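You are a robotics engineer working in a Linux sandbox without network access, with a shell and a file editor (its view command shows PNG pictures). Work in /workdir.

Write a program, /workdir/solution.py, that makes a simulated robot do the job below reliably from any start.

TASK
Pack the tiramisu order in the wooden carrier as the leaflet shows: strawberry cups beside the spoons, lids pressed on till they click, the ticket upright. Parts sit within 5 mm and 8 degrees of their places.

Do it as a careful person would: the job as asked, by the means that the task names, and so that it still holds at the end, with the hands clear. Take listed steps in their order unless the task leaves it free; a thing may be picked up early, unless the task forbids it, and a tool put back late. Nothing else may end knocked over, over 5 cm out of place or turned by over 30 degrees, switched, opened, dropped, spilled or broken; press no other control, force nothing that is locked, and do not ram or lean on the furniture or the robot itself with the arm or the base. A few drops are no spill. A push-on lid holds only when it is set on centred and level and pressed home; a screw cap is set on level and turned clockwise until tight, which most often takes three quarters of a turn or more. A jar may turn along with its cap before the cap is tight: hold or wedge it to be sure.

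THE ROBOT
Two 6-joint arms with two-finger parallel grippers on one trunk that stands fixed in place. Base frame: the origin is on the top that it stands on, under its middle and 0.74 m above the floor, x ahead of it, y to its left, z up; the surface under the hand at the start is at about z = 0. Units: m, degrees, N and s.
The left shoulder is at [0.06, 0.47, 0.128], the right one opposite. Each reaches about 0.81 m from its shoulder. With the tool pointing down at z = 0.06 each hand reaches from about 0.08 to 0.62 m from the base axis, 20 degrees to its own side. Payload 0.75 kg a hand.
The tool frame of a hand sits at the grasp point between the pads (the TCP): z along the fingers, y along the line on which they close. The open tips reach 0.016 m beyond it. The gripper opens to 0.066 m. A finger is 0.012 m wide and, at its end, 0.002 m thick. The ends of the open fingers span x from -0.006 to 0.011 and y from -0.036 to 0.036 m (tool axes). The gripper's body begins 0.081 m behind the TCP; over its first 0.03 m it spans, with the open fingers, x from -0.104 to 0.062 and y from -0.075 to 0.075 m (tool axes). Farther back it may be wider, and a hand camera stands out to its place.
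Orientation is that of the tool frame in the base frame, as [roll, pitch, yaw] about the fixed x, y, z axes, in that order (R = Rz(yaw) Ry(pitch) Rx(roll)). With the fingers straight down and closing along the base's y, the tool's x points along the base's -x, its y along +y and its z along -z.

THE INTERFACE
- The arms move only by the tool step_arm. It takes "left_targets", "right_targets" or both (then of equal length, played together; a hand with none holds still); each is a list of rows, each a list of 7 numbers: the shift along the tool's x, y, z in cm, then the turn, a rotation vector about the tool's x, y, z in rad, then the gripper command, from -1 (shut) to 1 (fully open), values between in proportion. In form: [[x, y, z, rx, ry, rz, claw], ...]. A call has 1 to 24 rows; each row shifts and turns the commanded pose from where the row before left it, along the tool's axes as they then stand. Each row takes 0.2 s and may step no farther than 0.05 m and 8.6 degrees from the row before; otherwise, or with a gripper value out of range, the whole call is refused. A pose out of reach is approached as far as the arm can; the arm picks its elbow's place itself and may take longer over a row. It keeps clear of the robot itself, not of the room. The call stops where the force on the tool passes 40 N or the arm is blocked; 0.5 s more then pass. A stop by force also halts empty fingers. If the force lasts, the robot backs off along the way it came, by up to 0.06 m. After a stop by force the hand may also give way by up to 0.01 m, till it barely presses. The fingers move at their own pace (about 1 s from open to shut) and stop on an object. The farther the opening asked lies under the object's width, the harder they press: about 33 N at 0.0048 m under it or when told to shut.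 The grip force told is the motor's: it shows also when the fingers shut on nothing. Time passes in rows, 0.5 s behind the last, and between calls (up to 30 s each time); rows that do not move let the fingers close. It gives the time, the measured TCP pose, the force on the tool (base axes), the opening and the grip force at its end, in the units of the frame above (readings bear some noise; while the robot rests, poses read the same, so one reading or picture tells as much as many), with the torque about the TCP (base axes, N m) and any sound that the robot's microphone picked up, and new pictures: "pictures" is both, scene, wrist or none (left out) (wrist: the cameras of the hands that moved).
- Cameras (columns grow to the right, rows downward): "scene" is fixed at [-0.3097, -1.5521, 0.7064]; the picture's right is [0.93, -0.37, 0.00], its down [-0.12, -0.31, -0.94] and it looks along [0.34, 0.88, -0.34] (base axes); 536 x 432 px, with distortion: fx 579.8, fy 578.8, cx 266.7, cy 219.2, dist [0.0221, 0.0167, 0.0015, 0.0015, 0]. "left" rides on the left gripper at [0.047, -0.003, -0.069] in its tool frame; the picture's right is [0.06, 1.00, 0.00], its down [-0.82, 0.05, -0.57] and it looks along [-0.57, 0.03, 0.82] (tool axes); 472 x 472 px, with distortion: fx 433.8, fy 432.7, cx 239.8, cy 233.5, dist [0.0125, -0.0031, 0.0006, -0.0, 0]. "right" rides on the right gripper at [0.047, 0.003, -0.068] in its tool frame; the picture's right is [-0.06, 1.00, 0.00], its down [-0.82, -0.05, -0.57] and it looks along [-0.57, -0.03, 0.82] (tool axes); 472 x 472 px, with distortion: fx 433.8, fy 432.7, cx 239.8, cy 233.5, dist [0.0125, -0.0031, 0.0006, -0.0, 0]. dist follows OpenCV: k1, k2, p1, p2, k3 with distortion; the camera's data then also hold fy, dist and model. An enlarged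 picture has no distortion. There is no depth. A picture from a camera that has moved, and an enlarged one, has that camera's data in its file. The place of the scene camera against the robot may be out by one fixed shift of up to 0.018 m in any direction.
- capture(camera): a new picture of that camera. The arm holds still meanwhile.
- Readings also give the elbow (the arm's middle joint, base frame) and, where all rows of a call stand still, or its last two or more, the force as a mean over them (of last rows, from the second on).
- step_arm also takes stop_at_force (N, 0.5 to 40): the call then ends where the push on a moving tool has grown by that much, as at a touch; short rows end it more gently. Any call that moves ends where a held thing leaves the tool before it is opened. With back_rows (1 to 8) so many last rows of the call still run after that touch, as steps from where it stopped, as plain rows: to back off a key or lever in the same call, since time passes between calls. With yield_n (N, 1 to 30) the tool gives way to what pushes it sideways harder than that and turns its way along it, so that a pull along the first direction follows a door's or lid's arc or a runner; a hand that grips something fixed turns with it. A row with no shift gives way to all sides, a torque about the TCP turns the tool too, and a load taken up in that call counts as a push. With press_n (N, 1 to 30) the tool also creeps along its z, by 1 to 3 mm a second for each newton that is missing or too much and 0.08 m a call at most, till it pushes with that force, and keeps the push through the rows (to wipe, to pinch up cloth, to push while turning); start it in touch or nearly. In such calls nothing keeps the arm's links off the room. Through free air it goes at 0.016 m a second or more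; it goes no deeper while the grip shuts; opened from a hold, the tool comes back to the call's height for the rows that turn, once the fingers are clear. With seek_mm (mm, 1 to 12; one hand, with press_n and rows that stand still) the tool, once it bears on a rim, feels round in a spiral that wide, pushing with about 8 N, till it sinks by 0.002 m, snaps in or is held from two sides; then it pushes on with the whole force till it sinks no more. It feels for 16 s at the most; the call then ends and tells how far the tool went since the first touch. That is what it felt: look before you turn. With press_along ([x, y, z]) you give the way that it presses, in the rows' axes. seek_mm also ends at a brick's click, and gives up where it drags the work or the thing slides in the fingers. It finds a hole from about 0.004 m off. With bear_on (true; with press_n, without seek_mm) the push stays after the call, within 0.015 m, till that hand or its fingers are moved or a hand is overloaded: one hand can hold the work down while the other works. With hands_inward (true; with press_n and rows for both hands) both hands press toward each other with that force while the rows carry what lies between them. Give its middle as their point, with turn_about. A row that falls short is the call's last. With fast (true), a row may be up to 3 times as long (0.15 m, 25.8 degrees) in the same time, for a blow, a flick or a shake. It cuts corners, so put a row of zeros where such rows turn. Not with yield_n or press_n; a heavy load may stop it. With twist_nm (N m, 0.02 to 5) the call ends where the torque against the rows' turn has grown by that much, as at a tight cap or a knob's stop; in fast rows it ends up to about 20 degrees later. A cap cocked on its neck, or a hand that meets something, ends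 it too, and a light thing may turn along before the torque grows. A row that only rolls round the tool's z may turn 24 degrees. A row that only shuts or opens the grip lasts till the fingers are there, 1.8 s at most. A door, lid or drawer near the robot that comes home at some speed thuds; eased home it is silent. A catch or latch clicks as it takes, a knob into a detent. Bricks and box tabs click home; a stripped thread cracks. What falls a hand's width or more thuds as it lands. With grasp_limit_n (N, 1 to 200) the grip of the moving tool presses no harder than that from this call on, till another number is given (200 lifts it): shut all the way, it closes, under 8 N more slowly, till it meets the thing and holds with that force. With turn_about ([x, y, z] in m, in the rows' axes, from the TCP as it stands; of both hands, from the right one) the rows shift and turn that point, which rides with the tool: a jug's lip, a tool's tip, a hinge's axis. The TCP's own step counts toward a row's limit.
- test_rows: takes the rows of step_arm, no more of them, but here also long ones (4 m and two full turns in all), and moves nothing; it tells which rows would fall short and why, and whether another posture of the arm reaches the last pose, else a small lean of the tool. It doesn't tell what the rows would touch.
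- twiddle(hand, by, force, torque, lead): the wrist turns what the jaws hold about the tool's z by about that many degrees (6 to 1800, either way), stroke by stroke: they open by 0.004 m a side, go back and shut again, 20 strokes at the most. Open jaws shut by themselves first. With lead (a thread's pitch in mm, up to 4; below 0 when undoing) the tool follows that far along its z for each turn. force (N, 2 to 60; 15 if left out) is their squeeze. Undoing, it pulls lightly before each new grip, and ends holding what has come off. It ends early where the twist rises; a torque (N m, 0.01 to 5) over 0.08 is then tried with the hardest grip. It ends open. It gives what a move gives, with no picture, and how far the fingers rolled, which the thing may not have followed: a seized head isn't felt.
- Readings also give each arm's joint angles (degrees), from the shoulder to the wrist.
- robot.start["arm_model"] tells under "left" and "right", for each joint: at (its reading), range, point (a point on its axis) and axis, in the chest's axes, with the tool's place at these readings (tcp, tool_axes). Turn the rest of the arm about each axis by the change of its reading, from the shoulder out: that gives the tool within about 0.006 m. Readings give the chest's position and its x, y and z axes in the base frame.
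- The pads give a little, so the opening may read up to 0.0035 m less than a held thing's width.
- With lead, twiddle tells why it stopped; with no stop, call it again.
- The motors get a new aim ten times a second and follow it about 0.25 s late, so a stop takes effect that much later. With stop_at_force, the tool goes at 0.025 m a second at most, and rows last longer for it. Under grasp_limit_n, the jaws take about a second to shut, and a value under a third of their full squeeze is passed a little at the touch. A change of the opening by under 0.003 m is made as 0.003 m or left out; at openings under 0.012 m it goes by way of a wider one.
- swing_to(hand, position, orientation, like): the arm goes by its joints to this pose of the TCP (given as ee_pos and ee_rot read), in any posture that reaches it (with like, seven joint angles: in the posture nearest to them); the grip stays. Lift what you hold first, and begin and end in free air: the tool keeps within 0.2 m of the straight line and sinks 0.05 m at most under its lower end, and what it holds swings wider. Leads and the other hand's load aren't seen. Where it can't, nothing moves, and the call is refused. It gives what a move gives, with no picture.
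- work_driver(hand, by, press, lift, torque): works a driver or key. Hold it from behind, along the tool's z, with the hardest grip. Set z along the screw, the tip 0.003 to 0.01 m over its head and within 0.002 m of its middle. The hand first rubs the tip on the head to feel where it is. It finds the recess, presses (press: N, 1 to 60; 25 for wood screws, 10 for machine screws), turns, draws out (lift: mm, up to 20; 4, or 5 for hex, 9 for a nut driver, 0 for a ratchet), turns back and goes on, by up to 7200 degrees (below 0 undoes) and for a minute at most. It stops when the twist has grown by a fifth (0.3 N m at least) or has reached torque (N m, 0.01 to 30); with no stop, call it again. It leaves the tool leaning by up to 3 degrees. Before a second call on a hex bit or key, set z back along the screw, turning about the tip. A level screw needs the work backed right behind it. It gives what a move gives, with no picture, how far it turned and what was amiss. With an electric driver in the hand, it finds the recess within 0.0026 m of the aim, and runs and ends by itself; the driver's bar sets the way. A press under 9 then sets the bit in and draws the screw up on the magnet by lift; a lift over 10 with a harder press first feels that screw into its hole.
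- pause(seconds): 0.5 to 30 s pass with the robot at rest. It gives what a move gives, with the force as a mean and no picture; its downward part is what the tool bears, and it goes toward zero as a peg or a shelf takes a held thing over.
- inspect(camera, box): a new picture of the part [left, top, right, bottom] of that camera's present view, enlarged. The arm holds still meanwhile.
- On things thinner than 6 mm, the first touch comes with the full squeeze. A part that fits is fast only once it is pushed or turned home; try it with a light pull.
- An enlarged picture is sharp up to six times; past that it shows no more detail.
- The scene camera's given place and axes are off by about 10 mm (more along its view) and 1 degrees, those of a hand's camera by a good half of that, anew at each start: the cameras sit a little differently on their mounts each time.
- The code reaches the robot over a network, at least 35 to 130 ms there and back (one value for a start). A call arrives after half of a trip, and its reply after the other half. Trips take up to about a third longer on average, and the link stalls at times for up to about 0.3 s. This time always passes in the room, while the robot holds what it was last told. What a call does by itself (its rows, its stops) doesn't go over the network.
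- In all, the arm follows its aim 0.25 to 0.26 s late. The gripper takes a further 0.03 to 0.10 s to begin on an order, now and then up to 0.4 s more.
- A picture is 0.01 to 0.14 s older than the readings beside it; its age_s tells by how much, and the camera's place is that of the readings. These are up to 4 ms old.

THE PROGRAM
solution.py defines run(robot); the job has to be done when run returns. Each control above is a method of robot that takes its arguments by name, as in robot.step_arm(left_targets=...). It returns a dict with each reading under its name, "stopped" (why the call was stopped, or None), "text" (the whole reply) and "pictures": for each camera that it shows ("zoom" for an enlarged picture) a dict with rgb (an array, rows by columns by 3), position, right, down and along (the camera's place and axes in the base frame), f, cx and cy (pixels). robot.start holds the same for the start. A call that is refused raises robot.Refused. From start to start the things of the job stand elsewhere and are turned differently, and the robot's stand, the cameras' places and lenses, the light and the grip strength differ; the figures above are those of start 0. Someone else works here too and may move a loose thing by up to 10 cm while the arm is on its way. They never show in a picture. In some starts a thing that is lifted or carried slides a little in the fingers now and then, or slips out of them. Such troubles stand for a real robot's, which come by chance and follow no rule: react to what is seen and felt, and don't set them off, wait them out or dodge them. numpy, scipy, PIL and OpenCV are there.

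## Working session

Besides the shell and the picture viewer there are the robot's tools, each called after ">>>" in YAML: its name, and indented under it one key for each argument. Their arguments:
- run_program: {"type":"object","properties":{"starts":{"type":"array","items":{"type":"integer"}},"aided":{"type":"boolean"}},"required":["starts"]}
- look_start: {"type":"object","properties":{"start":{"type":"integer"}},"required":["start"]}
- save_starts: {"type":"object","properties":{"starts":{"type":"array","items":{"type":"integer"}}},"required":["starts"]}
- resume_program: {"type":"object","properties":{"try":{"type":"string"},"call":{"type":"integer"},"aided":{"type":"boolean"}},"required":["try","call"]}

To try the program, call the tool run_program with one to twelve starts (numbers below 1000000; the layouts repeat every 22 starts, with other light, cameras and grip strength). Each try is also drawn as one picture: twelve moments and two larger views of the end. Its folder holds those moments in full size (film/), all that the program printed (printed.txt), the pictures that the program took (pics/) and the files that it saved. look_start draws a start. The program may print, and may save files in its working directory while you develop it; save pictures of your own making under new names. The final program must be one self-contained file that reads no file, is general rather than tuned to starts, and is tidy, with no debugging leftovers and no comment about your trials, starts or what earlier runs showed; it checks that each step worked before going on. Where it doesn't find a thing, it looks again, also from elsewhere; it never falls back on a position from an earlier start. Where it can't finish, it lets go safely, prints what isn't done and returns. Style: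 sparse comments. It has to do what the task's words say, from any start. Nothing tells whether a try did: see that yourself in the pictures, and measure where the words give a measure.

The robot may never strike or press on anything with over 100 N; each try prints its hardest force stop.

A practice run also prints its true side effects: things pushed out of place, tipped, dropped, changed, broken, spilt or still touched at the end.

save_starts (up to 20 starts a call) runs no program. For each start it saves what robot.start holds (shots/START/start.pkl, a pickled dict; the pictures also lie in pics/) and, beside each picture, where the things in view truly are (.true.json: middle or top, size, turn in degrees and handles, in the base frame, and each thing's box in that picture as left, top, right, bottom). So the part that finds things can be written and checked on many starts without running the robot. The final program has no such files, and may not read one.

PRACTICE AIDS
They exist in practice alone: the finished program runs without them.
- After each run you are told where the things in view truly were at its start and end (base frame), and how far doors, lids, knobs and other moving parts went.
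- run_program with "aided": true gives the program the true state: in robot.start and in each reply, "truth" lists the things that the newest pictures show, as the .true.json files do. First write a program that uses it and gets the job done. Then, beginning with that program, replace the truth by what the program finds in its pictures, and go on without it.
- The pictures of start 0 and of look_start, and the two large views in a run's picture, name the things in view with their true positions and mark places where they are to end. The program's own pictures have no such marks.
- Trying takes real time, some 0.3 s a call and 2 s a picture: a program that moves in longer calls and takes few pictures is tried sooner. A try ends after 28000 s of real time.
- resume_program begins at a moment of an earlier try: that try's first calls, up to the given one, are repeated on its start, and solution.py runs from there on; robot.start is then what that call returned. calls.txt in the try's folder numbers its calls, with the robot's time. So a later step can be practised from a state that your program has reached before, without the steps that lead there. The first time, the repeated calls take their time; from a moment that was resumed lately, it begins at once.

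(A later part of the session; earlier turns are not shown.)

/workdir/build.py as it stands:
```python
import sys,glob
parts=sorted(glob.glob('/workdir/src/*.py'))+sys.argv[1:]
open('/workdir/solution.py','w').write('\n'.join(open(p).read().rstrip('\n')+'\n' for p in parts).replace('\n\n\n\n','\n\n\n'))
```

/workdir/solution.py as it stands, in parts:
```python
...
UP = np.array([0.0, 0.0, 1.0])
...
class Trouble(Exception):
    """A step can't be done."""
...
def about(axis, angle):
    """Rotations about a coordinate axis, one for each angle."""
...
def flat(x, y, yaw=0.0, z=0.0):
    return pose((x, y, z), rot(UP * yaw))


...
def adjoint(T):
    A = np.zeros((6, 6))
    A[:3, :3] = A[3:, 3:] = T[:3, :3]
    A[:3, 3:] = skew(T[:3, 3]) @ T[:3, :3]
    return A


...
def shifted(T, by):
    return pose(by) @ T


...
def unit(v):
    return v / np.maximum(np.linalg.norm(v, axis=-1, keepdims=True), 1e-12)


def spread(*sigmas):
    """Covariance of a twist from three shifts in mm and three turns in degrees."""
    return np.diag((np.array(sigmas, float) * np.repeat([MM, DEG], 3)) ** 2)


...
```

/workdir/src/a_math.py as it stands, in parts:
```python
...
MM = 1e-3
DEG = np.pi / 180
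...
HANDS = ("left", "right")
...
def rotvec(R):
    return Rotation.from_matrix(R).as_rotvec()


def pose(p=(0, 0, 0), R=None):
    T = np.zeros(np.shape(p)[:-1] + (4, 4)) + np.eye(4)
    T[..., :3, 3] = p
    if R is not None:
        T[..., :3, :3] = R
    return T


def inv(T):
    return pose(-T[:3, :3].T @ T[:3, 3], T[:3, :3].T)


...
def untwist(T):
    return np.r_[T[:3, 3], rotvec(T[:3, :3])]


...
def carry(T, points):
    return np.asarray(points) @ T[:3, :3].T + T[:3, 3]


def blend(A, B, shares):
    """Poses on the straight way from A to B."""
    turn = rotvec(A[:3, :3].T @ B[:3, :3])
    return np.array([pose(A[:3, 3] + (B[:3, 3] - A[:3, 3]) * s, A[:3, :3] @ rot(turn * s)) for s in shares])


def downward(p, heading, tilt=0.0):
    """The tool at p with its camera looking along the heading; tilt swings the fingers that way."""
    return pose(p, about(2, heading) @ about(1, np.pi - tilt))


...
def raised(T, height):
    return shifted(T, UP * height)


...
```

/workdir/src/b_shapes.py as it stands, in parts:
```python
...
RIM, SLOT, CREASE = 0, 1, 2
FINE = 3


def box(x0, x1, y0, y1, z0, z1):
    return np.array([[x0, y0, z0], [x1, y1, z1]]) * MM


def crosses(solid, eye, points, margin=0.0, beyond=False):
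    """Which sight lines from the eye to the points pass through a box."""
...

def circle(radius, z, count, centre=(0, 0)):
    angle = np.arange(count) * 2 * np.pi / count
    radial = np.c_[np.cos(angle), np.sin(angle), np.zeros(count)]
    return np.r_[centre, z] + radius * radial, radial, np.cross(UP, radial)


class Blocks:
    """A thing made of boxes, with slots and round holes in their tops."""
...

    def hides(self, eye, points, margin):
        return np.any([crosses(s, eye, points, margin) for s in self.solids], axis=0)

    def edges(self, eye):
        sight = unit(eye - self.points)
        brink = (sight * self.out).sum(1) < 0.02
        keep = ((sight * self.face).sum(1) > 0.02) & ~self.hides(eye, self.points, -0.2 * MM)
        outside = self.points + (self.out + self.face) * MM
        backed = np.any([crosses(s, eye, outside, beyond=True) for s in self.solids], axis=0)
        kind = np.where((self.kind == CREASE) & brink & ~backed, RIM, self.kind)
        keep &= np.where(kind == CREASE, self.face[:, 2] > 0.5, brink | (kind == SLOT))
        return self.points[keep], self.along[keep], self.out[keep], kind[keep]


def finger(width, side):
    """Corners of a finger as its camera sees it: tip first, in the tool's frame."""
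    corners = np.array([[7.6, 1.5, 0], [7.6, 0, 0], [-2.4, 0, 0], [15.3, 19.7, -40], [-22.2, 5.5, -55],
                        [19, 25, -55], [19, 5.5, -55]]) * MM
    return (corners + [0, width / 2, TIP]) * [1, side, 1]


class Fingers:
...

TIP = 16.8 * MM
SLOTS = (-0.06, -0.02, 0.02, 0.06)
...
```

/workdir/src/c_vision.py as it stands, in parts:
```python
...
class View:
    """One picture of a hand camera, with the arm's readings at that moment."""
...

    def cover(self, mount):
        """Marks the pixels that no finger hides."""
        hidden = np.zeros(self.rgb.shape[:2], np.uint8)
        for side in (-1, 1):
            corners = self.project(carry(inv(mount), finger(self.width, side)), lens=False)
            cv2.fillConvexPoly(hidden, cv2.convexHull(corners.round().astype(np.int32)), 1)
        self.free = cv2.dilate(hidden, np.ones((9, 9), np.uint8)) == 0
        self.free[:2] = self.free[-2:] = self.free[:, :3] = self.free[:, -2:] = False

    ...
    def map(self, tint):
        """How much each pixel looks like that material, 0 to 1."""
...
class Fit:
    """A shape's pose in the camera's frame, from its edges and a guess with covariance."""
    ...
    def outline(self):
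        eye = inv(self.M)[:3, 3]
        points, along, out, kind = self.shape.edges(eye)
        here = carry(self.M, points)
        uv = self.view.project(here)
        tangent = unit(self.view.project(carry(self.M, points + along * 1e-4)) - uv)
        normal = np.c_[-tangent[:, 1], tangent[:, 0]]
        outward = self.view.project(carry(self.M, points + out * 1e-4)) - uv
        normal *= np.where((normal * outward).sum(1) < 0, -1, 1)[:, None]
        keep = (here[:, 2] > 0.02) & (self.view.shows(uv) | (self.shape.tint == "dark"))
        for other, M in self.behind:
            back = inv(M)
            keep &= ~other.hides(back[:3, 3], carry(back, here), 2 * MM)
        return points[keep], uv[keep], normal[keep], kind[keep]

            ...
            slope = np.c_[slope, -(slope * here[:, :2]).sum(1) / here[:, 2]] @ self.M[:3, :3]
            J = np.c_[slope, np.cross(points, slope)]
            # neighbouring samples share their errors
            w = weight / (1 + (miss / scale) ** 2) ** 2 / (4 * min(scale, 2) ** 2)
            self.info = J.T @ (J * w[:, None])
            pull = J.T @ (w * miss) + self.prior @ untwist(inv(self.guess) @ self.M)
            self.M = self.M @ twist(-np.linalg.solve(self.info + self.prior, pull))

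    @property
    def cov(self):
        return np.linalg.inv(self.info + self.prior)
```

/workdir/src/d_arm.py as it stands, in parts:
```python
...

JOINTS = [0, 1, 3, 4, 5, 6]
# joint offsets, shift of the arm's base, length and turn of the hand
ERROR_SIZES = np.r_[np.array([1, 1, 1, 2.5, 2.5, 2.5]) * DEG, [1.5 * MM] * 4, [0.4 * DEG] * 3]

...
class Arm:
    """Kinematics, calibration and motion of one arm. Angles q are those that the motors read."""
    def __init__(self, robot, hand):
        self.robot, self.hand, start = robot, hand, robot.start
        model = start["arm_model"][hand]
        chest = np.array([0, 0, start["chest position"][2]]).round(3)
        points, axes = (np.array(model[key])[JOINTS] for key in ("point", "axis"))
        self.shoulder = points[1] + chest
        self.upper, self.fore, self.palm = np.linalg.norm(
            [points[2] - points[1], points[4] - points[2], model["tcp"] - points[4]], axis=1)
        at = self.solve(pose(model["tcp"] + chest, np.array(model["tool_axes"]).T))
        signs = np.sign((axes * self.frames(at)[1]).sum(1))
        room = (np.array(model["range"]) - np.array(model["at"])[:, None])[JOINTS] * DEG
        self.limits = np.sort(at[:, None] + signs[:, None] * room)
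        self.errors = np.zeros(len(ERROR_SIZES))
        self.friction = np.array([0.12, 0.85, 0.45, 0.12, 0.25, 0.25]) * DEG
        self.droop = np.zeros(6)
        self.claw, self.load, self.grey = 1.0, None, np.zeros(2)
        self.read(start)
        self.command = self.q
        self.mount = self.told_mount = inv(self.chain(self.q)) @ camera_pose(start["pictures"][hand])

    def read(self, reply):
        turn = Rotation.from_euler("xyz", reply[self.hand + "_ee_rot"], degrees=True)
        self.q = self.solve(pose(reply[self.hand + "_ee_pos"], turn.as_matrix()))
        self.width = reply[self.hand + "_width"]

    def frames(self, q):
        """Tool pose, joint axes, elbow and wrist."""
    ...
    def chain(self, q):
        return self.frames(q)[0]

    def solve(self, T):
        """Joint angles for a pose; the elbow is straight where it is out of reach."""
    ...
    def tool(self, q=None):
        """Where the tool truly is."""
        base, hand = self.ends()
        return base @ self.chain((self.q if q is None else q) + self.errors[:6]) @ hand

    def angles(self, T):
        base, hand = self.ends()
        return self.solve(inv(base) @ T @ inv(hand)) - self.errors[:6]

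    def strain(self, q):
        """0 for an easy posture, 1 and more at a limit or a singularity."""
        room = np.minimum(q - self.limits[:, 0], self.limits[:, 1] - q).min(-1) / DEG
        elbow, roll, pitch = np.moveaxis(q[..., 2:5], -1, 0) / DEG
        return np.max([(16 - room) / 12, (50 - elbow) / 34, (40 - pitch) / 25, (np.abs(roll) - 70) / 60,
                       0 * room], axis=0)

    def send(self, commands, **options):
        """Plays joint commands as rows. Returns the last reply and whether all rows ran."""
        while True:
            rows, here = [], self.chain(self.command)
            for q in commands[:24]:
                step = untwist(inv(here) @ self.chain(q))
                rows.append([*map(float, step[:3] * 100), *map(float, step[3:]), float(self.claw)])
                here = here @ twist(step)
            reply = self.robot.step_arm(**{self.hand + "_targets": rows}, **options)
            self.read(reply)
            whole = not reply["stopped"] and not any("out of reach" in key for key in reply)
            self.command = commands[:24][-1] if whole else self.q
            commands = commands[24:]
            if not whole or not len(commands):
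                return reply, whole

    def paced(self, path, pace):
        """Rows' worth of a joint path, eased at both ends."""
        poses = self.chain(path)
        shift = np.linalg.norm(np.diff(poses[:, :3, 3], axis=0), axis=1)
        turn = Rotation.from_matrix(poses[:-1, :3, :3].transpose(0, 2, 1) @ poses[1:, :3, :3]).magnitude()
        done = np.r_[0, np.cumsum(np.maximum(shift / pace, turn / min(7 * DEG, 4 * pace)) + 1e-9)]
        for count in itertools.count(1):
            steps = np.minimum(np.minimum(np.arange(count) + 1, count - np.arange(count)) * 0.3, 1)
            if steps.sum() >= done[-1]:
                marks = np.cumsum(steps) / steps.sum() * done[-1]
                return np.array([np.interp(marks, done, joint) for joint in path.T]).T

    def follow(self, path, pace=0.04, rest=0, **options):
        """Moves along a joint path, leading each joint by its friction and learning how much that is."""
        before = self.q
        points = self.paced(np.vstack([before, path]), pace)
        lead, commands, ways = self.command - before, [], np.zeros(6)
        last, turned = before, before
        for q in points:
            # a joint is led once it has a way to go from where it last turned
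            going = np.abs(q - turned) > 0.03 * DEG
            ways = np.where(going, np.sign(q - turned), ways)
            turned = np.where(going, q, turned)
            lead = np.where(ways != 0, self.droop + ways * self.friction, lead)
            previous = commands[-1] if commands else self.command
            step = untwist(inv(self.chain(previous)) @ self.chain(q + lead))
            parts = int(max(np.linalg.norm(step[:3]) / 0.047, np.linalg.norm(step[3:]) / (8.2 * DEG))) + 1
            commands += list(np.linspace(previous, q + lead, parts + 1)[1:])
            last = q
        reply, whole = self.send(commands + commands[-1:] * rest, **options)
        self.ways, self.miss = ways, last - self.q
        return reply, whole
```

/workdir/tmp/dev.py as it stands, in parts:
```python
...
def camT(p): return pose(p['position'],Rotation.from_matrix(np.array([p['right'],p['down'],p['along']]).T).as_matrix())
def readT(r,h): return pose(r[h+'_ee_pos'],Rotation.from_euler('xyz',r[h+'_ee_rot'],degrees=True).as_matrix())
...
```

```bash
cd /workdir; python3 - <<'E'
s=open('src/d_arm.py').read()
a=s.index("    def send("); b=s.index("    def paced(")
s=s[:a]+'''    def send(self, commands, **options):
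        """Plays joint commands as rows. Returns the last reply and whether all rows ran."""
        rows, previous = [], self.command
        for command in commands:
            step = untwist(inv(self.chain(previous)) @ self.chain(command))
            parts = int(max(np.linalg.norm(step[:3]) / 0.046, np.linalg.norm(step[3:]) / (8 * DEG))) + 1
            for q in np.linspace(previous, command, parts + 1)[1:]:
                step = untwist(inv(self.chain(previous)) @ self.chain(q))
                rows.append([*map(float, step[:3] * 100), *map(float, step[3:]), float(self.claw)])
                previous = q
        for first in range(0, len(rows), 24):
            reply = self.robot.step_arm(**{self.hand + "_targets": rows[first:first + 24]}, **options)
            self.read(reply)
            if reply["stopped"] or any("out of reach" in key for key in reply):
                self.command = self.q
                return reply, False
        self.command = previous
        return reply, True

'''+s[b:]
open('src/d_arm.py','w').write(s)
E
cat > tmp/x1.py <<'E'
import pickle,time
def run(robot):
    rng=np.random.default_rng(1); np.set_printoptions(suppress=True,precision=2,linewidth=200); log=[]
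    K=np.array([.45,1.5,.9,.5,.6,.7])*DEG
    for h,sy in (('left',1),):
        a=Arm(robot,h)
        for p,hd,tilt in (((.36,.05*sy,.16),0,0),):
            q0=a.angles(downward(p,hd*DEG,tilt*DEG)); a.follow(np.linspace(a.q,q0,20)[1:],rest=2); T0=a.chain(q0); tip=[0,0,.07]
            for name,seq in (('dither',[-1,1,-.9,.8,-.7,.6,-.5,.4,-.3,.2,-.1,0]),('dither2',[-1,-1,.8,.8,-.6,-.6,.45,.45,-.3,-.3,.15,.15,0,0]),('short',[-.8,.6,-.4,.2,0]),('still',[0]*16)):
                E=[];Q=[]; t=time.time()
                for rep in range(11):
                    q1=q0+rng.uniform(-.3,.3,6)*DEG
                    r,_=a.send([q1+K*s for s in seq]); E.append((carry(a.chain(a.q),tip)-carry(a.chain(q1),tip))*1000); Q.append((a.q-q1)/DEG)
                E=np.array(E[1:]);Q=np.array(Q[1:]); print(p,name,'tip mean',E.mean(0),'sd',E.std(0),'q mean',Q.mean(0),'sd',Q.std(0),'%.1fs'%(time.time()-t))
            for j in (0,2,4):
              for amp in (.08,.2):
                a.send([q0+K*s for s in [-1,1,-.9,.8,-.7,.6,-.5,.4,-.3,.2,-.1,0]]); q=a.q.copy(); out=[]
                for i in range(8):
                    a.send([a.command+np.eye(6)[j]*amp*DEG]); out.append((a.q-q)/DEG)
                out=np.array(out); print(j,amp,out[:,j],'others',np.abs(np.diff(out,axis=0)).max(0))
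E
python3 build.py tmp/x1.py
```

```text
(no output)
```

>>> run_program:
  starts: [0]

```text
start 0: the program ran to its end; ended at 188 s after 99 calls; force stops 0; side effects: none; picture: runs/011_start0/film.png
truly, at the start (base frame, m): wooden dessert carrier middle [0.331, 0.049, 0.02], turned -90.0 degrees; ice pack middle [0.249, 0.537, 0.012], turned -105.0 degrees; card pot holder middle [0.279, 0.31, 0.029], turned 170.0 degrees; coffee tiramisu cup middle [0.163, -0.015, 0.03], turned 14.0 degrees; strawberry tiramisu cup middle [0.238, -0.121, 0.03], turned 66.0 degrees; coffee tiramisu cup middle [0.345, -0.115, 0.03], turned -39.0 degrees; strawberry tiramisu cup middle [0.335, -0.212, 0.03], turned -148.0 degrees; wooden dessert spoon middle [0.502, 0.465, 0.053], turned -90.0 degrees; wooden dessert spoon middle [0.502, 0.425, 0.053], turned -90.0 degrees; wooden dessert spoon middle [0.497, 0.385, 0.053], turned -90.0 degrees; wooden dessert spoon middle [0.502, 0.345, 0.053], turned -90.0 degrees; order ticket middle [0.501, 0.265, 0.049], turned -90.0 degrees; domed lid middle [0.193, -0.303, 0.008], turned 133.0 degrees; domed lid middle [0.433, -0.426, 0.008], turned -30.0 degrees; domed lid middle [0.444, -0.147, 0.008], turned -82.0 degrees; domed lid middle [0.469, -0.259, 0.008], turned -108.0 degrees
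truly, at the end (base frame, m): wooden dessert carrier middle [0.331, 0.049, 0.02], turned -90.0 degrees; ice pack middle [0.249, 0.537, 0.012], turned -105.0 degrees; card pot holder middle [0.279, 0.31, 0.029], turned 170.0 degrees; coffee tiramisu cup middle [0.163, -0.015, 0.03], turned 14.0 degrees; strawberry tiramisu cup middle [0.238, -0.121, 0.03], turned 66.0 degrees; coffee tiramisu cup middle [0.345, -0.115, 0.03], turned -39.0 degrees; strawberry tiramisu cup middle [0.335, -0.212, 0.03], turned -148.0 degrees; wooden dessert spoon middle [0.502, 0.465, 0.053], turned -90.0 degrees; wooden dessert spoon middle [0.502, 0.345, 0.053], turned -90.0 degrees; order ticket middle [0.501, 0.265, 0.049], turned -90.0 degrees; domed lid middle [0.193, -0.303, 0.008], turned 133.0 degrees; domed lid middle [0.433, -0.426, 0.008], turned -30.0 degrees; domed lid middle [0.444, -0.147, 0.008], turned -82.0 degrees; domed lid middle [0.469, -0.259, 0.008], turned -108.0 degrees; leaflet middle [0.62, -0.022, 0.133], turned -90.0 degrees
(0.36, 0.05, 0.16) dither tip mean [-0.33  0.26 -2.82] sd [0.49 0.88 2.6 ] q mean [-0.04  0.34 -0.04  0.04  0.08  0.09] sd [0.08 0.13 0.32 0.08 0.19 0.15] 14.2s
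(0.36, 0.05, 0.16) dither2 tip mean [-1.46 -0.03 -4.32] sd [0.89 0.54 2.64] q mean [-0.13  0.36  0.2  -0.01 -0.07 -0.22] sd [0.1  0.33 0.49 0.08 0.3  0.14] 16.7s
(0.36, 0.05, 0.16) short tip mean [-1.74  0.11 -4.33] sd [0.76 1.01 2.23] q mean [-0.17  0.2   0.48  0.03 -0.25 -0.14] sd [0.08 0.14 0.28 0.07 0.25 0.13] 8.2s
(0.36, 0.05, 0.16) still tip mean [-1.63  0.02 -3.73] sd [0.62 0.98 2.26] q mean [-0.22  0.07  0.59  0.13 -0.37 -0.16] sd [0.09 0.18 0.42 0.1  0.34 0.12] 16.9s
0 0.08 [0.   0.   0.03 0.07 0.13 0.23 0.34 0.35] others [0.11 0.06 0.28 0.08 0.22 0.1 ]
0 0.2 [-0.01  0.13  0.37  0.51  0.69  0.99  1.13  1.41] others [0.29 0.08 0.24 0.02 0.29 0.05]
2 0.08 [ 0.25  0.83  0.76  0.66  0.64  0.6  -0.15 -0.24] others [0.02 0.06 0.75 0.08 0.83 0.02]
2 0.2 [0.01 0.06 0.04 0.21 0.73 0.94 1.06 1.2 ] others [0.08 0.12 0.52 0.19 0.63 0.02]
4 0.08 [ 0.    0.07  0.01 -0.1  -0.11  0.22  0.24  0.26] others [0.05 0.1  0.17 0.19 0.33 0.06]
4 0.2 [0.02 0.1  0.15 0.52 0.67 0.57 0.75 1.16] others [0.04 0.17 0.5  0.16 0.41 0.04]
```

```bash
cd /workdir; cat > tmp/t7.py <<'E'
exec(open('/workdir/tmp/dev.py').read())
L=pickle.load(open(glob.glob('/workdir/runs/008*/log.pkl')[0],'rb'))
class R: start=L[0][2]
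for h in HANDS:
    a=Arm(R,h); m=R.start['arm_model'][h]; E=[];P=[];Q=[]
    chest=np.array([0,0,.128]); at=a.solve(pose(m['tcp']+chest,np.array(m['tool_axes']).T)); sg=np.sign((np.array(m['axis'])[JOINTS]*a.frames(at)[1]).sum(1))
    for i,(n,k,r) in enumerate(L[:-1]):
        if n=='pause' and L[i+1][0]=='capture' and L[i+1][1]['camera']==h:
            q=at+sg*(np.array(r[h+'_joint angles'])-m['at'])[JOINTS]*DEG; T=readT(r,h); C=camT(L[i+1][2]['pictures'][h])
            E.append(untwist(inv(a.chain(q))@T)*U); P.append(untwist(inv(T)@C@inv(a.told_mount))*U); Q.append(untwist(inv(a.chain(q))@C@inv(a.told_mount))*U)
    for nm,X in(('joint-vs-pose',E),('pose-vs-pic',P),('joint-vs-pic',Q)): print(h,nm,np.mean(X,0),np.std(X,0))
E
python3 tmp/t7.py
```

```text
left joint-vs-pose [-0.13 -0.07 -0.02  0.01 -0.02 -0.02] [0.27 0.25 0.24 0.06 0.06 0.04]
left pose-vs-pic [ 0.43  0.48 -0.34  0.    0.03  0.05] [0.44 0.29 0.16 0.03 0.04 0.03]
left joint-vs-pic [ 0.3   0.41 -0.35  0.01  0.01  0.03] [0.41 0.37 0.24 0.05 0.04 0.04]
right joint-vs-pose [ 0.01  0.07  0.03 -0.03 -0.02 -0.  ] [0.19 0.25 0.3  0.05 0.05 0.04]
right pose-vs-pic [ 0.71 -0.67 -0.17  0.05  0.01 -0.03] [0.5  0.34 0.23 0.03 0.03 0.03]
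right joint-vs-pic [ 0.72 -0.59 -0.14  0.02 -0.01 -0.03] [0.5  0.28 0.39 0.03 0.04 0.05]
```

```bash
cd /workdir; python3 - <<'E'
s=open('src/d_arm.py').read()
a=s.index("    def follow(")
s=s[:a]+'''    def follow(self, path, pace=0.04, rest=1, **options):
        """Moves along a joint path, leading each joint by its friction."""
        before = mark = self.q
        lead, ways, commands = self.command - before, np.zeros(6), []
        for q in self.paced(np.vstack([before, path]), pace):
            going = np.abs(q - mark) > 0.05 * DEG
            ways, mark = np.where(going, np.sign(q - mark), ways), np.where(going, q, mark)
            commands.append(q + np.where(ways != 0, self.droop + ways * FRICTION, lead))
        reply, whole = self.send(commands + commands[-1:] * rest, **options)
        if whole:
            lag = self.command - self.q
            moved = ways * (self.q - before) > 0.15 * DEG
            self.droop = np.where(moved, lag - ways * FRICTION, np.clip(self.droop, lag - FRICTION, lag + FRICTION))
        return reply, whole

    def error(self, goal, point):
        T = self.tool()
        return np.r_[carry(goal, point) - carry(T, point), rotvec(goal[:3, :3] @ T[:3, :3].T)]

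    def settle(self, goal, point=(0, 0, 0), within=0.7 * MM, height=2 * MM, tries=8):
        """Corrects until a point that rides with the tool is where it would be at the goal."""
        for _ in range(tries):
            error = self.error(goal, point)
            if np.hypot(*error[:2]) < within and abs(error[2]) < height and abs(error[3:]).max() < 0.7 * DEG:
                return True
            T, axes, elbow, wrist = self.frames(self.q)
            levers = carry(T, point) - [self.shoulder, self.shoulder, elbow, wrist, wrist, wrist]
            weights = 1 / np.r_[0.3 * MM, 0.3 * MM, 0.6 * MM, [0.3 * DEG] * 3]
            J = np.c_[np.cross(axes, levers), axes].T * weights[:, None]
            change = np.linalg.solve(J.T @ J + np.eye(6) / (1.0 * DEG) ** 2, J.T @ (error * weights))
            self.follow([self.q + change])
        return False
'''
s=s.replace("        self.friction = np.array([0.12, 0.85, 0.45, 0.12, 0.25, 0.25]) * DEG\n","")
s=s.replace("JOINTS = [0, 1, 3, 4, 5, 6]\n","JOINTS = [0, 1, 3, 4, 5, 6]\nFRICTION = np.array([0.12, 0.65, 0.3, 0.08, 0.12, 0.15]) * DEG\n")
open('src/d_arm.py','w').write(s)
E
cat > tmp/x1.py <<'E'
import pickle,time
def run(robot):
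    rng=np.random.default_rng(1); np.set_printoptions(suppress=True,precision=1,linewidth=200); log=[]
    for h,sy in (('left',1),('right',-1)):
        a=Arm(robot,h); tip=[0,0,.07]; f=a.follow
        def ff(*x,**k):
            c=a.command; q=a.q; d=a.droop; r=f(*x,**k); hist.append(a.error(G,tip)[:3]*1000); log.append((h,c,q,d,x[0][-1],a.command,a.q)); return r
        a.follow=ff
        n=0
        while n<7:
            p=np.array([rng.uniform(.2,.45),sy*rng.uniform(-.05,.4),.19]); G=downward(p,(-sy*45+rng.uniform(-60,60))*DEG,rng.uniform(-5,25)*DEG)
            if a.strain(a.angles(G))>.7: continue
            n+=1; hist=[]
            a.follow(np.linspace(a.q,a.angles(raised(G,.03)),20)[1:])
            for dz in (0,-.015,-.03):
                G0=G; G=downward(p,0); G[:3,:3]=G0[:3,:3]; G=raised(G,dz); hist=[]
                a.follow(a.angles(blend(a.tool(),G,np.linspace(0,1,6)[1:])),pace=.012); ok=a.settle(G,tip)
                print(h[0],n,dz,ok,*hist)
        a.follow(np.linspace(a.q,a.angles(downward((.3,.4*sy,.25),0)),20)[1:])
    pickle.dump(log,open('log.pkl','wb'))
E
python3 build.py tmp/x1.py
```

```text
(no output)
```

>>> run_program:
  starts: [0]

```text
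start 0: the program ran to its end; ended at 213 s after 156 calls; force stops 0; side effects: none; picture: runs/012_start0/film.png
truly, at the start (base frame, m): wooden dessert carrier middle [0.331, 0.049, 0.02], turned -90.0 degrees; ice pack middle [0.249, 0.537, 0.012], turned -105.0 degrees; card pot holder middle [0.279, 0.31, 0.029], turned 170.0 degrees; coffee tiramisu cup middle [0.163, -0.015, 0.03], turned 14.0 degrees; strawberry tiramisu cup middle [0.238, -0.121, 0.03], turned 66.0 degrees; coffee tiramisu cup middle [0.345, -0.115, 0.03], turned -39.0 degrees; strawberry tiramisu cup middle [0.335, -0.212, 0.03], turned -148.0 degrees; wooden dessert spoon middle [0.502, 0.465, 0.053], turned -90.0 degrees; wooden dessert spoon middle [0.502, 0.425, 0.053], turned -90.0 degrees; wooden dessert spoon middle [0.497, 0.385, 0.053], turned -90.0 degrees; wooden dessert spoon middle [0.502, 0.345, 0.053], turned -90.0 degrees; order ticket middle [0.501, 0.265, 0.049], turned -90.0 degrees; domed lid middle [0.193, -0.303, 0.008], turned 133.0 degrees; domed lid middle [0.433, -0.426, 0.008], turned -30.0 degrees; domed lid middle [0.444, -0.147, 0.008], turned -82.0 degrees; domed lid middle [0.469, -0.259, 0.008], turned -108.0 degrees
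truly, at the end (base frame, m): wooden dessert carrier middle [0.331, 0.049, 0.02], turned -90.0 degrees; card pot holder middle [0.279, 0.31, 0.029], turned 170.0 degrees; coffee tiramisu cup middle [0.163, -0.015, 0.03], turned 14.0 degrees; strawberry tiramisu cup middle [0.238, -0.121, 0.03], turned 66.0 degrees; coffee tiramisu cup middle [0.345, -0.115, 0.03], turned -39.0 degrees; strawberry tiramisu cup middle [0.335, -0.212, 0.03], turned -148.0 degrees; wooden dessert spoon middle [0.502, 0.465, 0.053], turned -90.0 degrees; wooden dessert spoon middle [0.502, 0.425, 0.053], turned -90.0 degrees; wooden dessert spoon middle [0.497, 0.385, 0.053], turned -90.0 degrees; wooden dessert spoon middle [0.502, 0.345, 0.053], turned -90.0 degrees; order ticket middle [0.501, 0.265, 0.049], turned -90.0 degrees; domed lid middle [0.193, -0.303, 0.008], turned 133.0 degrees; domed lid middle [0.433, -0.426, 0.008], turned -30.0 degrees; domed lid middle [0.444, -0.147, 0.008], turned -82.0 degrees; domed lid middle [0.469, -0.259, 0.008], turned -108.0 degrees
6]
l 3 -0.015 False [ 2.   1.6 -0.6] [ 0.4 -0.8  0.1] [-0.6  0.5  0.5] [-0.8  0.3 -1.3] [-0.9  0.3  0.6] [-0.5  0.8  0.5] [-0.5  0.7  0.2] [ 0.7  0.3 -1.2] [ 0.9 -0.6  0.7]
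l 3 -0.03 True [ 0.4 -0.2 -1.2]
l 4 0 True [-0.6  1.  -1.6] [ 0.2 -0.1  0.6]
l 4 -0.015 True [-0.   1.2 -0.5] [-1.6 -0.1  1.5] [-1.6 -0.1  1.5] [ 0.4 -0.  -0.3]
l 4 -0.03 True [ 0.7 -1.3 -3. ] [ 1.3 -0.2  0.8] [ 0.  -1.2  1.6] [ 0.6 -0.7  0.9] [-0.2 -0.3  0.9]
l 5 0 True [ 0.5  2.3 -0.1] [-0.6 -0.5  1.4] [ 0.8 -1.4  1.7] [ 0.4 -0.5  1.2]
l 5 -0.015 False [-0.3  1.  -2.2] [-0.7 -1.6  0.9] [-1.2 -0.4  0.3] [ 1.6 -0.2  3.4] [ 0.8 -0.4  2.8] [-0.9  1.9 -0.3] [-0.4 -1.8  1.2] [0.8 1.1 0.6] [ 0.3 -0.9  1.8]
l 5 -0.03 True [-0.9 -0.5 -6.1] [-0.3  0.2 -3.1] [-0.6  0.3  0.4]
l 6 0 True [-1.   0.9 -2.7] [ 0.9 -0.1  1.7] [-1.4 -0.5 -1.3] [ 0.3  1.2 -1. ] [ 0.6 -0.2 -1. ]
l 6 -0.015 True [-0.5 -0.4 -1.4]
l 6 -0.03 True [1.4 1.4 1.4] [0.7 0.8 1.2] [-1.2 -0.3 -0. ] [ 0.  -0.2  0. ]
l 7 0 True [ 2.2 -0.2  0.2] [ 0.   0.9 -0.8] [-0.2  0.9 -0.4] [-1.  -1.4  0.3] [0.2 0.5 0.8]
l 7 -0.015 True [ 0.5 -0.1  0.8]
l 7 -0.03 True [-0.3 -0.3 -0.3]
r 1 0 True [ 0.1  0.2 -2.1] [0.2 0.3 0.5]
r 1 -0.015 True [-0.8  0.1 -0.3] [ 1.6 -0.4  1.2] [-0.1  0.3  1. ]
r 1 -0.03 True [-2.1 -0.1 -0.7] [-0.1 -0.4  0.2]
r 2 0 True [ 0.2  0.2 -3.1] [-0.2 -0.8  0.8] [ 0.1 -0.4  0.8]
r 2 -0.015 True [0.6 1.7 1.4] [-0.7 -0.6 -0.4] [-0.1  0.4  0.8]
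r 2 -0.03 True [-0.2 -0.1 -1. ]
r 3 0 True [-0.6 -5.4 -1.1] [0.1 1.1 1.8] [ 0.   1.4 -1.1] [-0.5  0.2  1.6]
r 3 -0.015 True [ 0.2  0.3 -1.2]
r 3 -0.03 True [ 0.5 -1.7  0.1] [ 0.5 -1.2  1.3] [-0.6  1.3  1.6] [ 0.5 -0.5  0.9] [-0.1 -0.8 -0.1] [ 0.  -0.7 -0.3]
r 4 0 True [ 0.2 -1.4 -1.5] [ 0.9 -0.5  2.6] [0.3 0.2 1.1]
r 4 -0.015 False [-2.9 -0.4 -4.2] [-1.2  1.  -0.4] [0.2 1.1 1.9] [ 1.2 -0.6  1.5] [ 0.1 -0.7  0.9] [-0.6  0.4  0.6] [ 1.4 -1.4 -0.4] [-0.6 -1.  -1.3] [-1.9  0.6 -0.5]
r 4 -0.03 True [-0.9 -0.6 -4.8] [-0.4 -0.2 -0.3]
r 5 0 True [ 1.1  1.8 -0.1] [-0.2 -0.8 -0.3] [1.  0.7 0.6] [ 0.  -0.5  1.1]
r 5 -0.015 True [-1.2 -0.3 -0.3] [ 0.3 -1.  -0.4] [0.5 0.8 0.3] [ 1.5 -0.3  1. ] [-0.3  0.9 -1.3] [-0.2  0.2  0.8]
r 5 -0.03 True [-0.2 -1.1 -1.5] [-0.4  0.3 -1. ]
r 6 0 True [ 0.6 -0.1 -1.9]
r 6 -0.015 True [ 0.6 -0.1  1.8]
r 6 -0.03 True [-0.3  1.8 -0.4] [ 1.1  0.3 -0.3] [-1.  -0.9  0.1] [0.  0.  0.1]
r 7 0 True [-0.5 -1.9  1.6] [ 0.2 -0.   1.9]
r 7 -0.015 True [0.6 0.4 1.4]
r 7 -0.03 True [-0.8 -0.3 -5.9] [ 0.9 -0.   0.7] [ 0.6 -0.8  0.9] [-0.9 -0.9  0.2] [-1.4  0.1  0.1] [-0.6  0.2 -0.2]
```

```bash
cd /workdir; python3 - <<'E'
s=open('src/b_shapes.py').read()
s=s.replace('''    def hides(self, eye, points, margin):
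        return np.any([crosses(s, eye, points, margin) for s in self.solids], axis=0)

''','')
s=s.replace("~self.hides(eye, self.points, -0.2 * MM)","~hides(self.solids, eye, self.points, -0.2 * MM)")
s=s.replace('''def circle(''','''def hides(solids, eye, points, margin):
    return np.any([crosses(solid, eye, points, margin) for solid in solids], axis=0)


def circle(''')
s=s.replace('''def finger(width, side):''','''class Hull:
    """A convex thing, known by its outline."""

    def __init__(self, tint, corners):
        self.tint, self.corners, self.middle = tint, corners, corners.mean(0)

    def edges(self, eye):
        ahead = unit(self.middle - eye)
        across = unit(np.cross(ahead, [0.6, 0.7, 0.1]))
        rays = self.corners - eye
        image = rays @ np.c_[across, np.cross(ahead, across)] / np.maximum(rays @ ahead, 1e-3)[:, None]
        ring = cv2.convexHull(image.astype(np.float32), returnPoints=False).ravel()
        ring = np.r_[ring, ring[0]]
        length = np.r_[0, np.cumsum(np.linalg.norm(np.diff(image[ring], axis=0), axis=1))]
        at = np.interp((np.arange(96) + 0.5) / 96 * length[-1], length, np.arange(len(ring)))
        first, second = self.corners[ring[at.astype(int)]], self.corners[ring[at.astype(int) + 1]]
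        points, along = first + (second - first) * (at % 1)[:, None], unit(second - first)
        out = unit(np.cross(along, points - eye))
        out *= np.sign((out * (points - self.middle)).sum(1))[:, None]
        return points, along, out, np.full(len(points), RIM)


def turned(profile):
    """Points on a body of revolution, from (radius, height) in mm."""
    return np.vstack([circle(radius * MM, z * MM, 48)[0] for radius, z in profile])


def rounded(size, radius):
    """Points on a box with round edges that stands on the origin."""
    ball = unit(np.array([p for p in itertools.product(range(-3, 4), repeat=3) if max(map(abs, p)) == 3], float))
    inner = np.array(size) / 2 - radius
    corners = [ball[(ball * s >= 0).all(1)] * radius + inner * s for s in itertools.product((-1, 1), repeat=3)]
    return (np.vstack(corners) + UP * size[2] / 2) * MM


class Plate:
    """A flat thing, thin along x, from its half width at some heights in mm."""

    def __init__(self, tint, profile, thickness):
        self.tint = tint
        half, z = np.array(profile).T * MM
        ring = np.c_[np.zeros(2 * len(z)), np.r_[half, -half[::-1]], np.r_[z, z[::-1]]]
        length = np.r_[0, np.cumsum(np.linalg.norm(np.diff(ring, axis=0), axis=1))]
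        ring = np.array([np.interp(np.linspace(0, length[-1], 120), length, c) for c in ring.T]).T
        middle, along = (ring[1:] + ring[:-1]) / 2, unit(np.diff(ring, axis=0))
        self.face = np.repeat([[1.0, 0, 0], [-1.0, 0, 0]], len(middle), axis=0)
        self.points = np.tile(middle, (2, 1)) + self.face * thickness * MM / 2
        self.along = np.tile(along, (2, 1))
        self.side = np.cross(self.along, [1, 0, 0])

    def edges(self, eye):
        sight = eye - self.points
        face, side = (sight * self.face).sum(1) > 0, (sight * self.side).sum(1) > 0
        keep = face != side
        return (self.points[keep], self.along[keep], (self.face + self.side)[keep], np.full(keep.sum(), RIM))


def finger(width, side):''')
a=s.index("TIP = 16.8")
s=s[:a].rstrip()+'\n'
s=s.replace("FINE = 3\n","FINE = 3\nTIP = 16.8 * MM\n")
open('src/b_shapes.py','w').write(s)
s=open('src/c_vision.py').read()
s=s.replace('''        for other, M in self.behind:
            back = inv(M)
            keep &= ~other.hides(back[:3, 3], carry(back, here), 2 * MM)''','''        for solids, M in self.behind:
            back = inv(M)
            keep &= ~hides(solids, back[:3, 3], carry(back, here), 0.0)''')
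s=s.replace('''    def cover(self, mount):''','''    @property
    def camera(self):
        return self.arm.tool(self.q) @ self.arm.mount

    def cover(self, mount):''')
open('src/c_vision.py','w').write(s)
s=open('src/d_arm.py').read()
s=s.replace("self.follow([self.q + change])","self.follow([self.q + change * (0.7 if np.linalg.norm(error[:3]) < 2.5 * MM else 0.9)])")
open('src/d_arm.py','w').write(s)
E
cat > src/b_things.py <<'E'

# ---------------------------------------------------------------- the parts
# Each part's frame lies under its middle. The carrier's x points to the spoons, its y to the ticket.

class Kind:
    def __init__(self, name, shape, solids, height, turns, round_=False):
        self.name, self.shape, self.solids, self.round = name, shape, solids, round_
        self.height = height * MM  # where its footprint shows best
        self.turns = turns  # how many yaws its footprint allows


def carrier_shape():
    solids = [box(-100, 100, -95, 95, 0, 6), box(100, 120, -80, 80, 0, 40), box(-40, 40, 95, 109, 0, 40)]
    for s in (-1, 1):
        solids += [np.sort(part * [s, s, 1], axis=0) for part in (
            box(94, 100, -95, 95, 0, 40), box(-100, 100, 89, 95, 0, 40), box(86.5, 94, -89, 89, 6, 31),
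            box(-60, 60, 19.5, 22.5, 6, 13), box(77, 80, -14, 14, 6, 13))]
    slots = [box(107.8, 112.2, y - 9.8, y + 9.8, 0, 40) for y in SPOON_SLOTS]
    return Blocks("wood", solids, slots + [box(-31.5, 31.5, 100.3, 103.7, 0, 40)])


SPOON_SLOTS = (-60, -20, 20, 60)
HOLES = tuple(itertools.product((45, -45), (50, -50)))
CARRIER = Kind("carrier", carrier_shape(), carrier_shape().solids, 25, 4)
ICE = Kind("ice pack", Hull("blue", rounded((150, 36, 24), 4)), [box(-75, 75, -18, 18, 0, 24)], 14, 1)
HOLDER_SOLIDS = [box(-92.5, 92.5, -87.5, 87.5, 0, 3), box(-50, 50, -2, 2, 3, 58)]
HOLDER = Kind("pot holder", Blocks("card", HOLDER_SOLIDS, holes=[
    np.array([x, y, 23.7, 0, 3]) * MM for x, y in HOLES]), HOLDER_SOLIDS, 2, 2)
STRAWBERRY, COFFEE = (Kind(name, Hull(tint, turned([(24, 54)])), [box(-25.5, 25.5, -25.5, 25.5, 0, 60)], 54, 1, True)
                      for name, tint in (("strawberry cup", "red"), ("coffee cup", "cocoa")))
LID = Kind("lid", Hull("white", turned([(27, 0), (28, 2), (28, 9), (26, 14), (22, 16.5)])),
           [box(-28, 28, -28, 28, 0, 16.5)], 9, 1, True)
SPOON = Kind("spoon", Plate("wood", [(0, 0), (5, 2), (8.5, 8), (6, 47), (8.5, 86), (5, 92), (0, 94)], 2),
             [box(-1, 1, -8.5, 8.5, 0, 94)], 47, 1)
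TICKET = Kind("ticket", Hull("yellow", rounded((60, 1.5, 85), 0)), [box(-30, 30, -1, 1, 0, 85)], 55, 1)
RACK_SOLIDS = [box(-20, 20, -140, 140, 0, 30)]
RACK = Kind("rack", Blocks("card", RACK_SOLIDS), RACK_SOLIDS, 20, 2)
LEAFLET = Kind("leaflet", None, [box(max(-5, z * 0.58 - 12), 200, -215, 215, 0, z + 20) for z in range(0, 270, 20)], 0, 1)
E
cat > src/e_room.py <<'E'

# ---------------------------------------------------------------- clearance

class Thing:
    def __init__(self, kind, T=None):
        self.kind, self.T, self.packed = kind, T, False


def distance(solid, points, round_=False):
    """Signed distance from points to a box, or to the upright cylinder in it."""
    half = (solid[1] - solid[0]) / 2
    away = np.abs(points - solid.mean(0))
    if round_:
        away = np.stack([np.hypot(away[..., 0], away[..., 1]), away[..., 2]], -1)
        half = half[1:]
    away = away - half
    return np.linalg.norm(np.maximum(away, 0), axis=-1) + np.minimum(away.max(-1), 0)


def balls(solid, radius, pitch):
    """Spheres (x, y, z, r) that fill a box."""
    radius = min(radius, (solid[1] - solid[0]).min() / 2)
    axes = [np.linspace(low + radius, high - radius, int(np.ceil((high - low - 2 * radius - 1e-6) / pitch)) + 1)
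            for low, high in solid.T]
    return np.array([(*p, radius) for p in itertools.product(*axes)])


HAND_SOLIDS = [box(28, 64, -18, 18, -95, -58), box(-45, 64, -76, 76, -112, -81), box(-105, -45, -45, 45, -150, -81),
               box(-45, 40, -45, 45, -215, -112)]
HAND_BALLS = np.vstack([balls(solid, 16 * MM, 24 * MM) for solid in HAND_SOLIDS])
FINGER_BALLS = np.vstack([
    balls(box(max(-3.5 - 0.42 * h, -40), min(8.5 + 0.2 * h, 22), 0, 2 * r, 17 - h - r, 17 - h + r), r * MM,
          max(4, 1.3 * r) * MM)
    for h, r in ((h, min(1 + 0.22 * h, 15)) for h in (1, 4, 8, 13, 19, 26, 35, 46, 59, 74, 90))])


def hand_balls(width):
    finger_ = FINGER_BALLS + [0, width / 2, 0, 0]
    return np.vstack([finger_, finger_ * [1, -1, 1, 1], HAND_BALLS])


def thing_balls(kind, G):
    if kind.round:
        radius, top = kind.solids[0][1, 1:]
        rim = np.vstack([circle(radius - 5 * MM, z, 16)[0] for z in np.arange(5 * MM, top, 10 * MM)])
        spheres = np.c_[rim, np.full(len(rim), 5 * MM)]
    else:
        spheres = np.vstack([balls(solid, 6 * MM, 14 * MM) for solid in kind.solids])
    return np.c_[carry(G, spheres[:, :3]), spheres[:, 3]]


def clearance(poses, spheres, obstacles, table=True):
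    """For each pose, the least gap between the spheres that ride on it and the obstacles."""
    points = spheres[:, :3] @ poses[:, :3, :3].transpose(0, 2, 1) + poses[:, None, :3, 3]
    gap = points[..., 2].copy() if table else np.ones(points.shape[:2])
    for solids, round_, T in obstacles:
        local = carry(inv(T), points)
        near = distance(np.array([np.min(solids, (0, 1)), np.max(solids, (0, 1))]), local) < 0.05
        for solid in solids if near.any() else ():
            gap[near] = np.minimum(gap[near], distance(solid, local[near], round_))
    return np.minimum((gap - spheres[:, 3]).min(1), 0.03)


def sweep(A, B, axis, extra):
    """Poses from A to B on an arc round an upright axis, keeping a load level."""
    share = np.linspace(0, 1, 25)
    (a, b), spin = (complex(*(T[:2, 3] - axis[:2])) for T in (A, B)), np.angle(complex(*B[:2, 1]) / complex(*A[:2, 1]))
    ground = np.linspace(abs(a), abs(b), 25) * np.exp(1j * (np.angle(a) + share * np.angle(b / a)))
    spin -= extra * np.sign(spin) * 2 * np.pi
    poses = blend(A, flat(0, 0, -spin) @ B, share)
    points = np.c_[ground.real + axis[0], ground.imag + axis[1], poses[:, 2, 3]]
    return pose(points, about(2, share * spin) @ poses[:, :3, :3])


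class Room:
    """The arms and the things on the table."""

    def __init__(self, robot):
        self.robot, self.things = robot, []
        self.left, self.right = self.arms = [Arm(robot, hand) for hand in HANDS]
        self.fixed = [([box(-55, 55, -55, 55, 0, 600)], True, pose())]
        for arm in self.arms:
            self.fixed.append(([box(-105, 105, -105, 105, 0, 8), box(-70, 70, -70, 70, 0, 165)], True,
                               flat(*arm.shoulder[:2])))

    def other(self, arm):
        return self.right if arm is self.left else self.left

    def standing(self, *skip):
        held = [arm.load for arm in self.arms]
        return [t for t in self.things if t.T is not None and t not in skip and t not in held]

    def obstacles(self, arm, *skip):
        other = self.other(arm)
        half = other.width / 2 / MM
        fingers = [box(-4 - 0.42 * h, 9 + 0.2 * h, -half - 2 - 0.44 * h, half + 2 + 0.44 * h, 17 - h, 27 - h)
                   for h in range(10, 101, 10)]
        return (self.fixed + [(HAND_SOLIDS + fingers, False, other.tool())]
                + [(t.kind.solids, t.kind.round, t.T) for t in self.standing(*skip)])

    def route(self, arm, goal):
        """A clear joint path to a pose, as low as may be."""
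        start, obstacles, spheres = arm.tool(), self.obstacles(arm), hand_balls(arm.width)
        if arm.load:
            spheres = np.vstack([spheres, thing_balls(arm.load.kind, arm.grip)])
        ends = np.array([start, goal])
        needed = np.minimum(clearance(ends, spheres, obstacles) - 1.5 * MM, 0.02)
        allowed = max(0.9, arm.strain(arm.angles(ends)).max() + 0.05)
        best = None
        for lift, pull, way in itertools.product((0, 0.03, 0.06, 0.1, 0.15, 0.2), (0, 0.05), range(3)):
            height = min(ends[:, 2, 3]) + lift
            A, B = (shifted(T, np.r_[unit((arm.shoulder - T[:3, 3])[:2]) * pull, max(0, height - T[2, 3])])
                    for T in ends)
            if way == 2:
                across = np.linspace(arm.angles(A), arm.angles(B), 25)
            else:
                across = arm.angles(sweep(A, B, arm.shoulder, way))
            path = np.vstack([arm.angles(blend(start, A, np.linspace(0, 1, 7))), across,
                              arm.angles(blend(B, goal, np.linspace(0, 1, 7)))])
            if arm.strain(path).max() > allowed or np.abs(np.diff(path, axis=0)).max() > 25 * DEG:
                continue
            poses = arm.tool(path)
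            # near either end the gap may be as small as it is there
            along = np.linalg.norm(poses[:, None, :3, 3] - ends[:, :3, 3], axis=2)
            least = np.minimum((needed + 0.15 * along).min(1), 0.02)
            spare = (clearance(poses, spheres, obstacles) - least).min()
            if spare >= 0:
                return path
            if best is None or spare > best[0]:
                best = spare, path
        if best is None or best[0] < -0.012:
            raise Trouble(f"the {arm.hand} arm has no clear way")
        return best[1]

    def travel(self, arm, goal, pace=0.04):
        reply, whole = arm.follow(self.route(arm, goal), pace)
        return whole

    def look(self, arm):
        return View(self.robot.capture(camera=arm.hand)["pictures"][arm.hand], arm)

    def calibrate_camera(self, arm):
        """Finds the camera's place on the hand from the fingers in its picture."""
        view = View(self.robot.start["pictures"][arm.hand], arm)
        view.free[:] = True
        mount = arm.told_mount
        cov = adjoint(mount) @ spread(5, 5, 5, 0.4, 0.4, 0.4) @ adjoint(mount).T
        arm.mount = inv(Fit(view, Fingers(view.width), inv(mount), cov, 60).M)
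        arm.grey = View(self.robot.start["pictures"][arm.hand], arm).grey


def facing(arm, target, heading, tilt, distance_, row=0.3):
    """Tool pose that has the target at this distance and this far down the picture's middle."""
    T = downward((0, 0, 0), heading, tilt)
    camera = T @ arm.mount
    return shifted(T, target - carry(camera, unit(np.array([0, (row - 0.5) * 1.09, 1])) * distance_))


def sweep_poses(arm):
    side = np.sign(arm.shoulder[1])
    rings = [(0.27, 0.31, -10, azimuth) for azimuth in (-88, -58, -28, 2, 32)]
    rings += [(0.15, 0.26, -20, azimuth) for azimuth in (10, -60)]
    return [downward(np.r_[arm.shoulder[:2] + radius * about(2, side * azimuth * DEG)[:2, 0], z],
                     side * azimuth * DEG, tilt * DEG) for radius, z, tilt, azimuth in rings]
E
cat > tmp/logger.py <<'E'

import pickle as _pk, sys as _sys
class _Log:
    def __init__(s, robot):
        s._r=robot; s.start=robot.start; s.Refused=robot.Refused; s.log=[('start',{},s._slim(robot.start))]
    def _slim(s,r):
        r=dict(r); r['pictures']={k:{**p,'rgb':cv2.imencode('.png',np.ascontiguousarray(p['rgb']))[1]} for k,p in r.get('pictures',{}).items()}; return r
    def __getattr__(s,name):
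        def call(**k):
            r=getattr(s._r,name)(**k); s.log.append((name,k,s._slim(r))); return r
        return call
_run=run
def run(robot):
    np.set_printoptions(suppress=True,precision=2,linewidth=200)
    r=_Log(robot); out=_sys.stdout; _sys.stdout=open('out.txt','w',buffering=1)
    try: _run(r)
    finally:
        _sys.stdout=out; _pk.dump(r.log,open('log.pkl','wb'))
E
cat > tmp/x2.py <<'E'
import pickle,json
def run(robot):
    R=Room(robot); rng=np.random.default_rng(0); truth={}
    def note(r):
        tr=r.get('truth',[])
        for t in (tr['things'] if isinstance(tr,dict) else tr): truth[(t['name'],tuple(np.round(t['centre'],2)))]=t
    note(robot.start)
    def shot(a,T):
        R.travel(a,T); note(robot.capture(camera=a.hand))
    for a in R.arms: R.calibrate_camera(a)
    R.travel(R.right,sweep_poses(R.right)[-2])
    for a in R.arms:
        for T in sweep_poses(a): shot(a,T)
        R.travel(a,sweep_poses(a)[-2])
    by=lambda n:[t for t in truth.values() if n in t['name']]
    for t in by('leaflet'): R.things.append(Thing(LEAFLET,flat(t['centre'][0]-.0965-.02,t['centre'][1])))
    for t in by('spoon')+by('ticket'): R.things.append(Thing(Kind('',None,[box(-30,30,-30,30,0,120)],0,1),flat(*t['centre'][:2])))
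    for t in by('cup')+by('carrier')+by('holder'): R.things.append(Thing(Kind('',None,[box(-t['size'][0]*600,t['size'][0]*600,-t['size'][0]*600,t['size'][0]*600,0,75)],0,1),flat(*t['centre'][:2])))
    def views(a,t,n,d,hr=75,tr=(-15,30),row=.35):
        p=np.array(t['centre']); az=np.arctan2(*(p-a.shoulder)[1::-1]); k=0
        for i in range(300):
            T=facing(a,p,az+rng.uniform(-hr,hr)*DEG,rng.uniform(*tr)*DEG,d,row)
            if a.strain(a.angles(T))<.75 and clearance(T[None],hand_balls(.066),R.obstacles(a))[0]>.025:
                try: shot(a,T)
                except Trouble: continue
                k+=1
                if k==n: return
    a=R.left
    views(a,by('carrier')[0],5,.27,row=.45); views(a,by('holder')[0],2,.24,row=.45); views(a,by('ice')[0],2,.19)
    views(a,by('spoon')[1],3,.21,tr=(0,40)); views(a,by('ticket')[0],2,.21,tr=(0,40)); R.travel(a,sweep_poses(a)[-2])
    a=R.right
    views(a,by('carrier')[0],5,.27,row=.45)
    for t in by('strawberry')[:1]+by('coffee')[:1]+by('lid')[:1]: views(a,t,2,.17 if 'cup' in t['name'] else .15,tr=(-15,40))
    json.dump(list(truth.values()),open('truth.json','w'))
E
python3 build.py tmp/x2.py tmp/logger.py; python3 - <<'E'
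import pickle,time
exec(open('solution.py').read())
class Rb: start=pickle.load(open('shots/0/start.pkl','rb'))
R=Room(Rb); print(len(hand_balls(.06)),len(HAND_BALLS))
for a in R.arms:
    R.calibrate_camera(a)
    for T in sweep_poses(a):
        t=time.time(); p=R.route(a,T); a.q=p[-1]; print(a.hand,(a.q/DEG).round(),a.strain(a.q).round(2),len(a.paced(p,.04)),'%.2f'%(time.time()-t))
E
```

```text
217 143
left [-88. -87.  73.  -0. 114.  -0.] 0.35 16 0.01
left [-58. -87.  73.   0. 114.   0.] 0.35 7 0.01
left [-28. -87.  73.  -0. 114.  -0.] 0.35 7 0.01
left [  2. -87.  73.  -0. 114.  -0.] 0.35 7 0.01
left [ 32. -87.  73.  -0. 114.  -0.] 0.35 7 0.01
left [  10. -105.  101.   -0.  115.   -0.] 0.4 7 0.01
left [ -60. -105.  101.    0.  115.    0.] 0.4 13 0.01
right [ 88. -87.  73.   0. 114.  -0.] 0.35 16 0.01
right [ 58. -87.  73.  -0. 114.  -0.] 0.35 7 0.01
right [ 28. -87.  73.  -0. 114.   0.] 0.35 7 0.01
right [ -2. -87.  73.   0. 114.   0.] 0.35 7 0.01
right [-32. -87.  73.  -0. 114.  -0.] 0.35 7 0.01
right [ -10. -105.  101.    0.  115.    0.] 0.4 7 0.01
right [  60. -105.  101.   -0.  115.   -0.] 0.4 13 0.01
```

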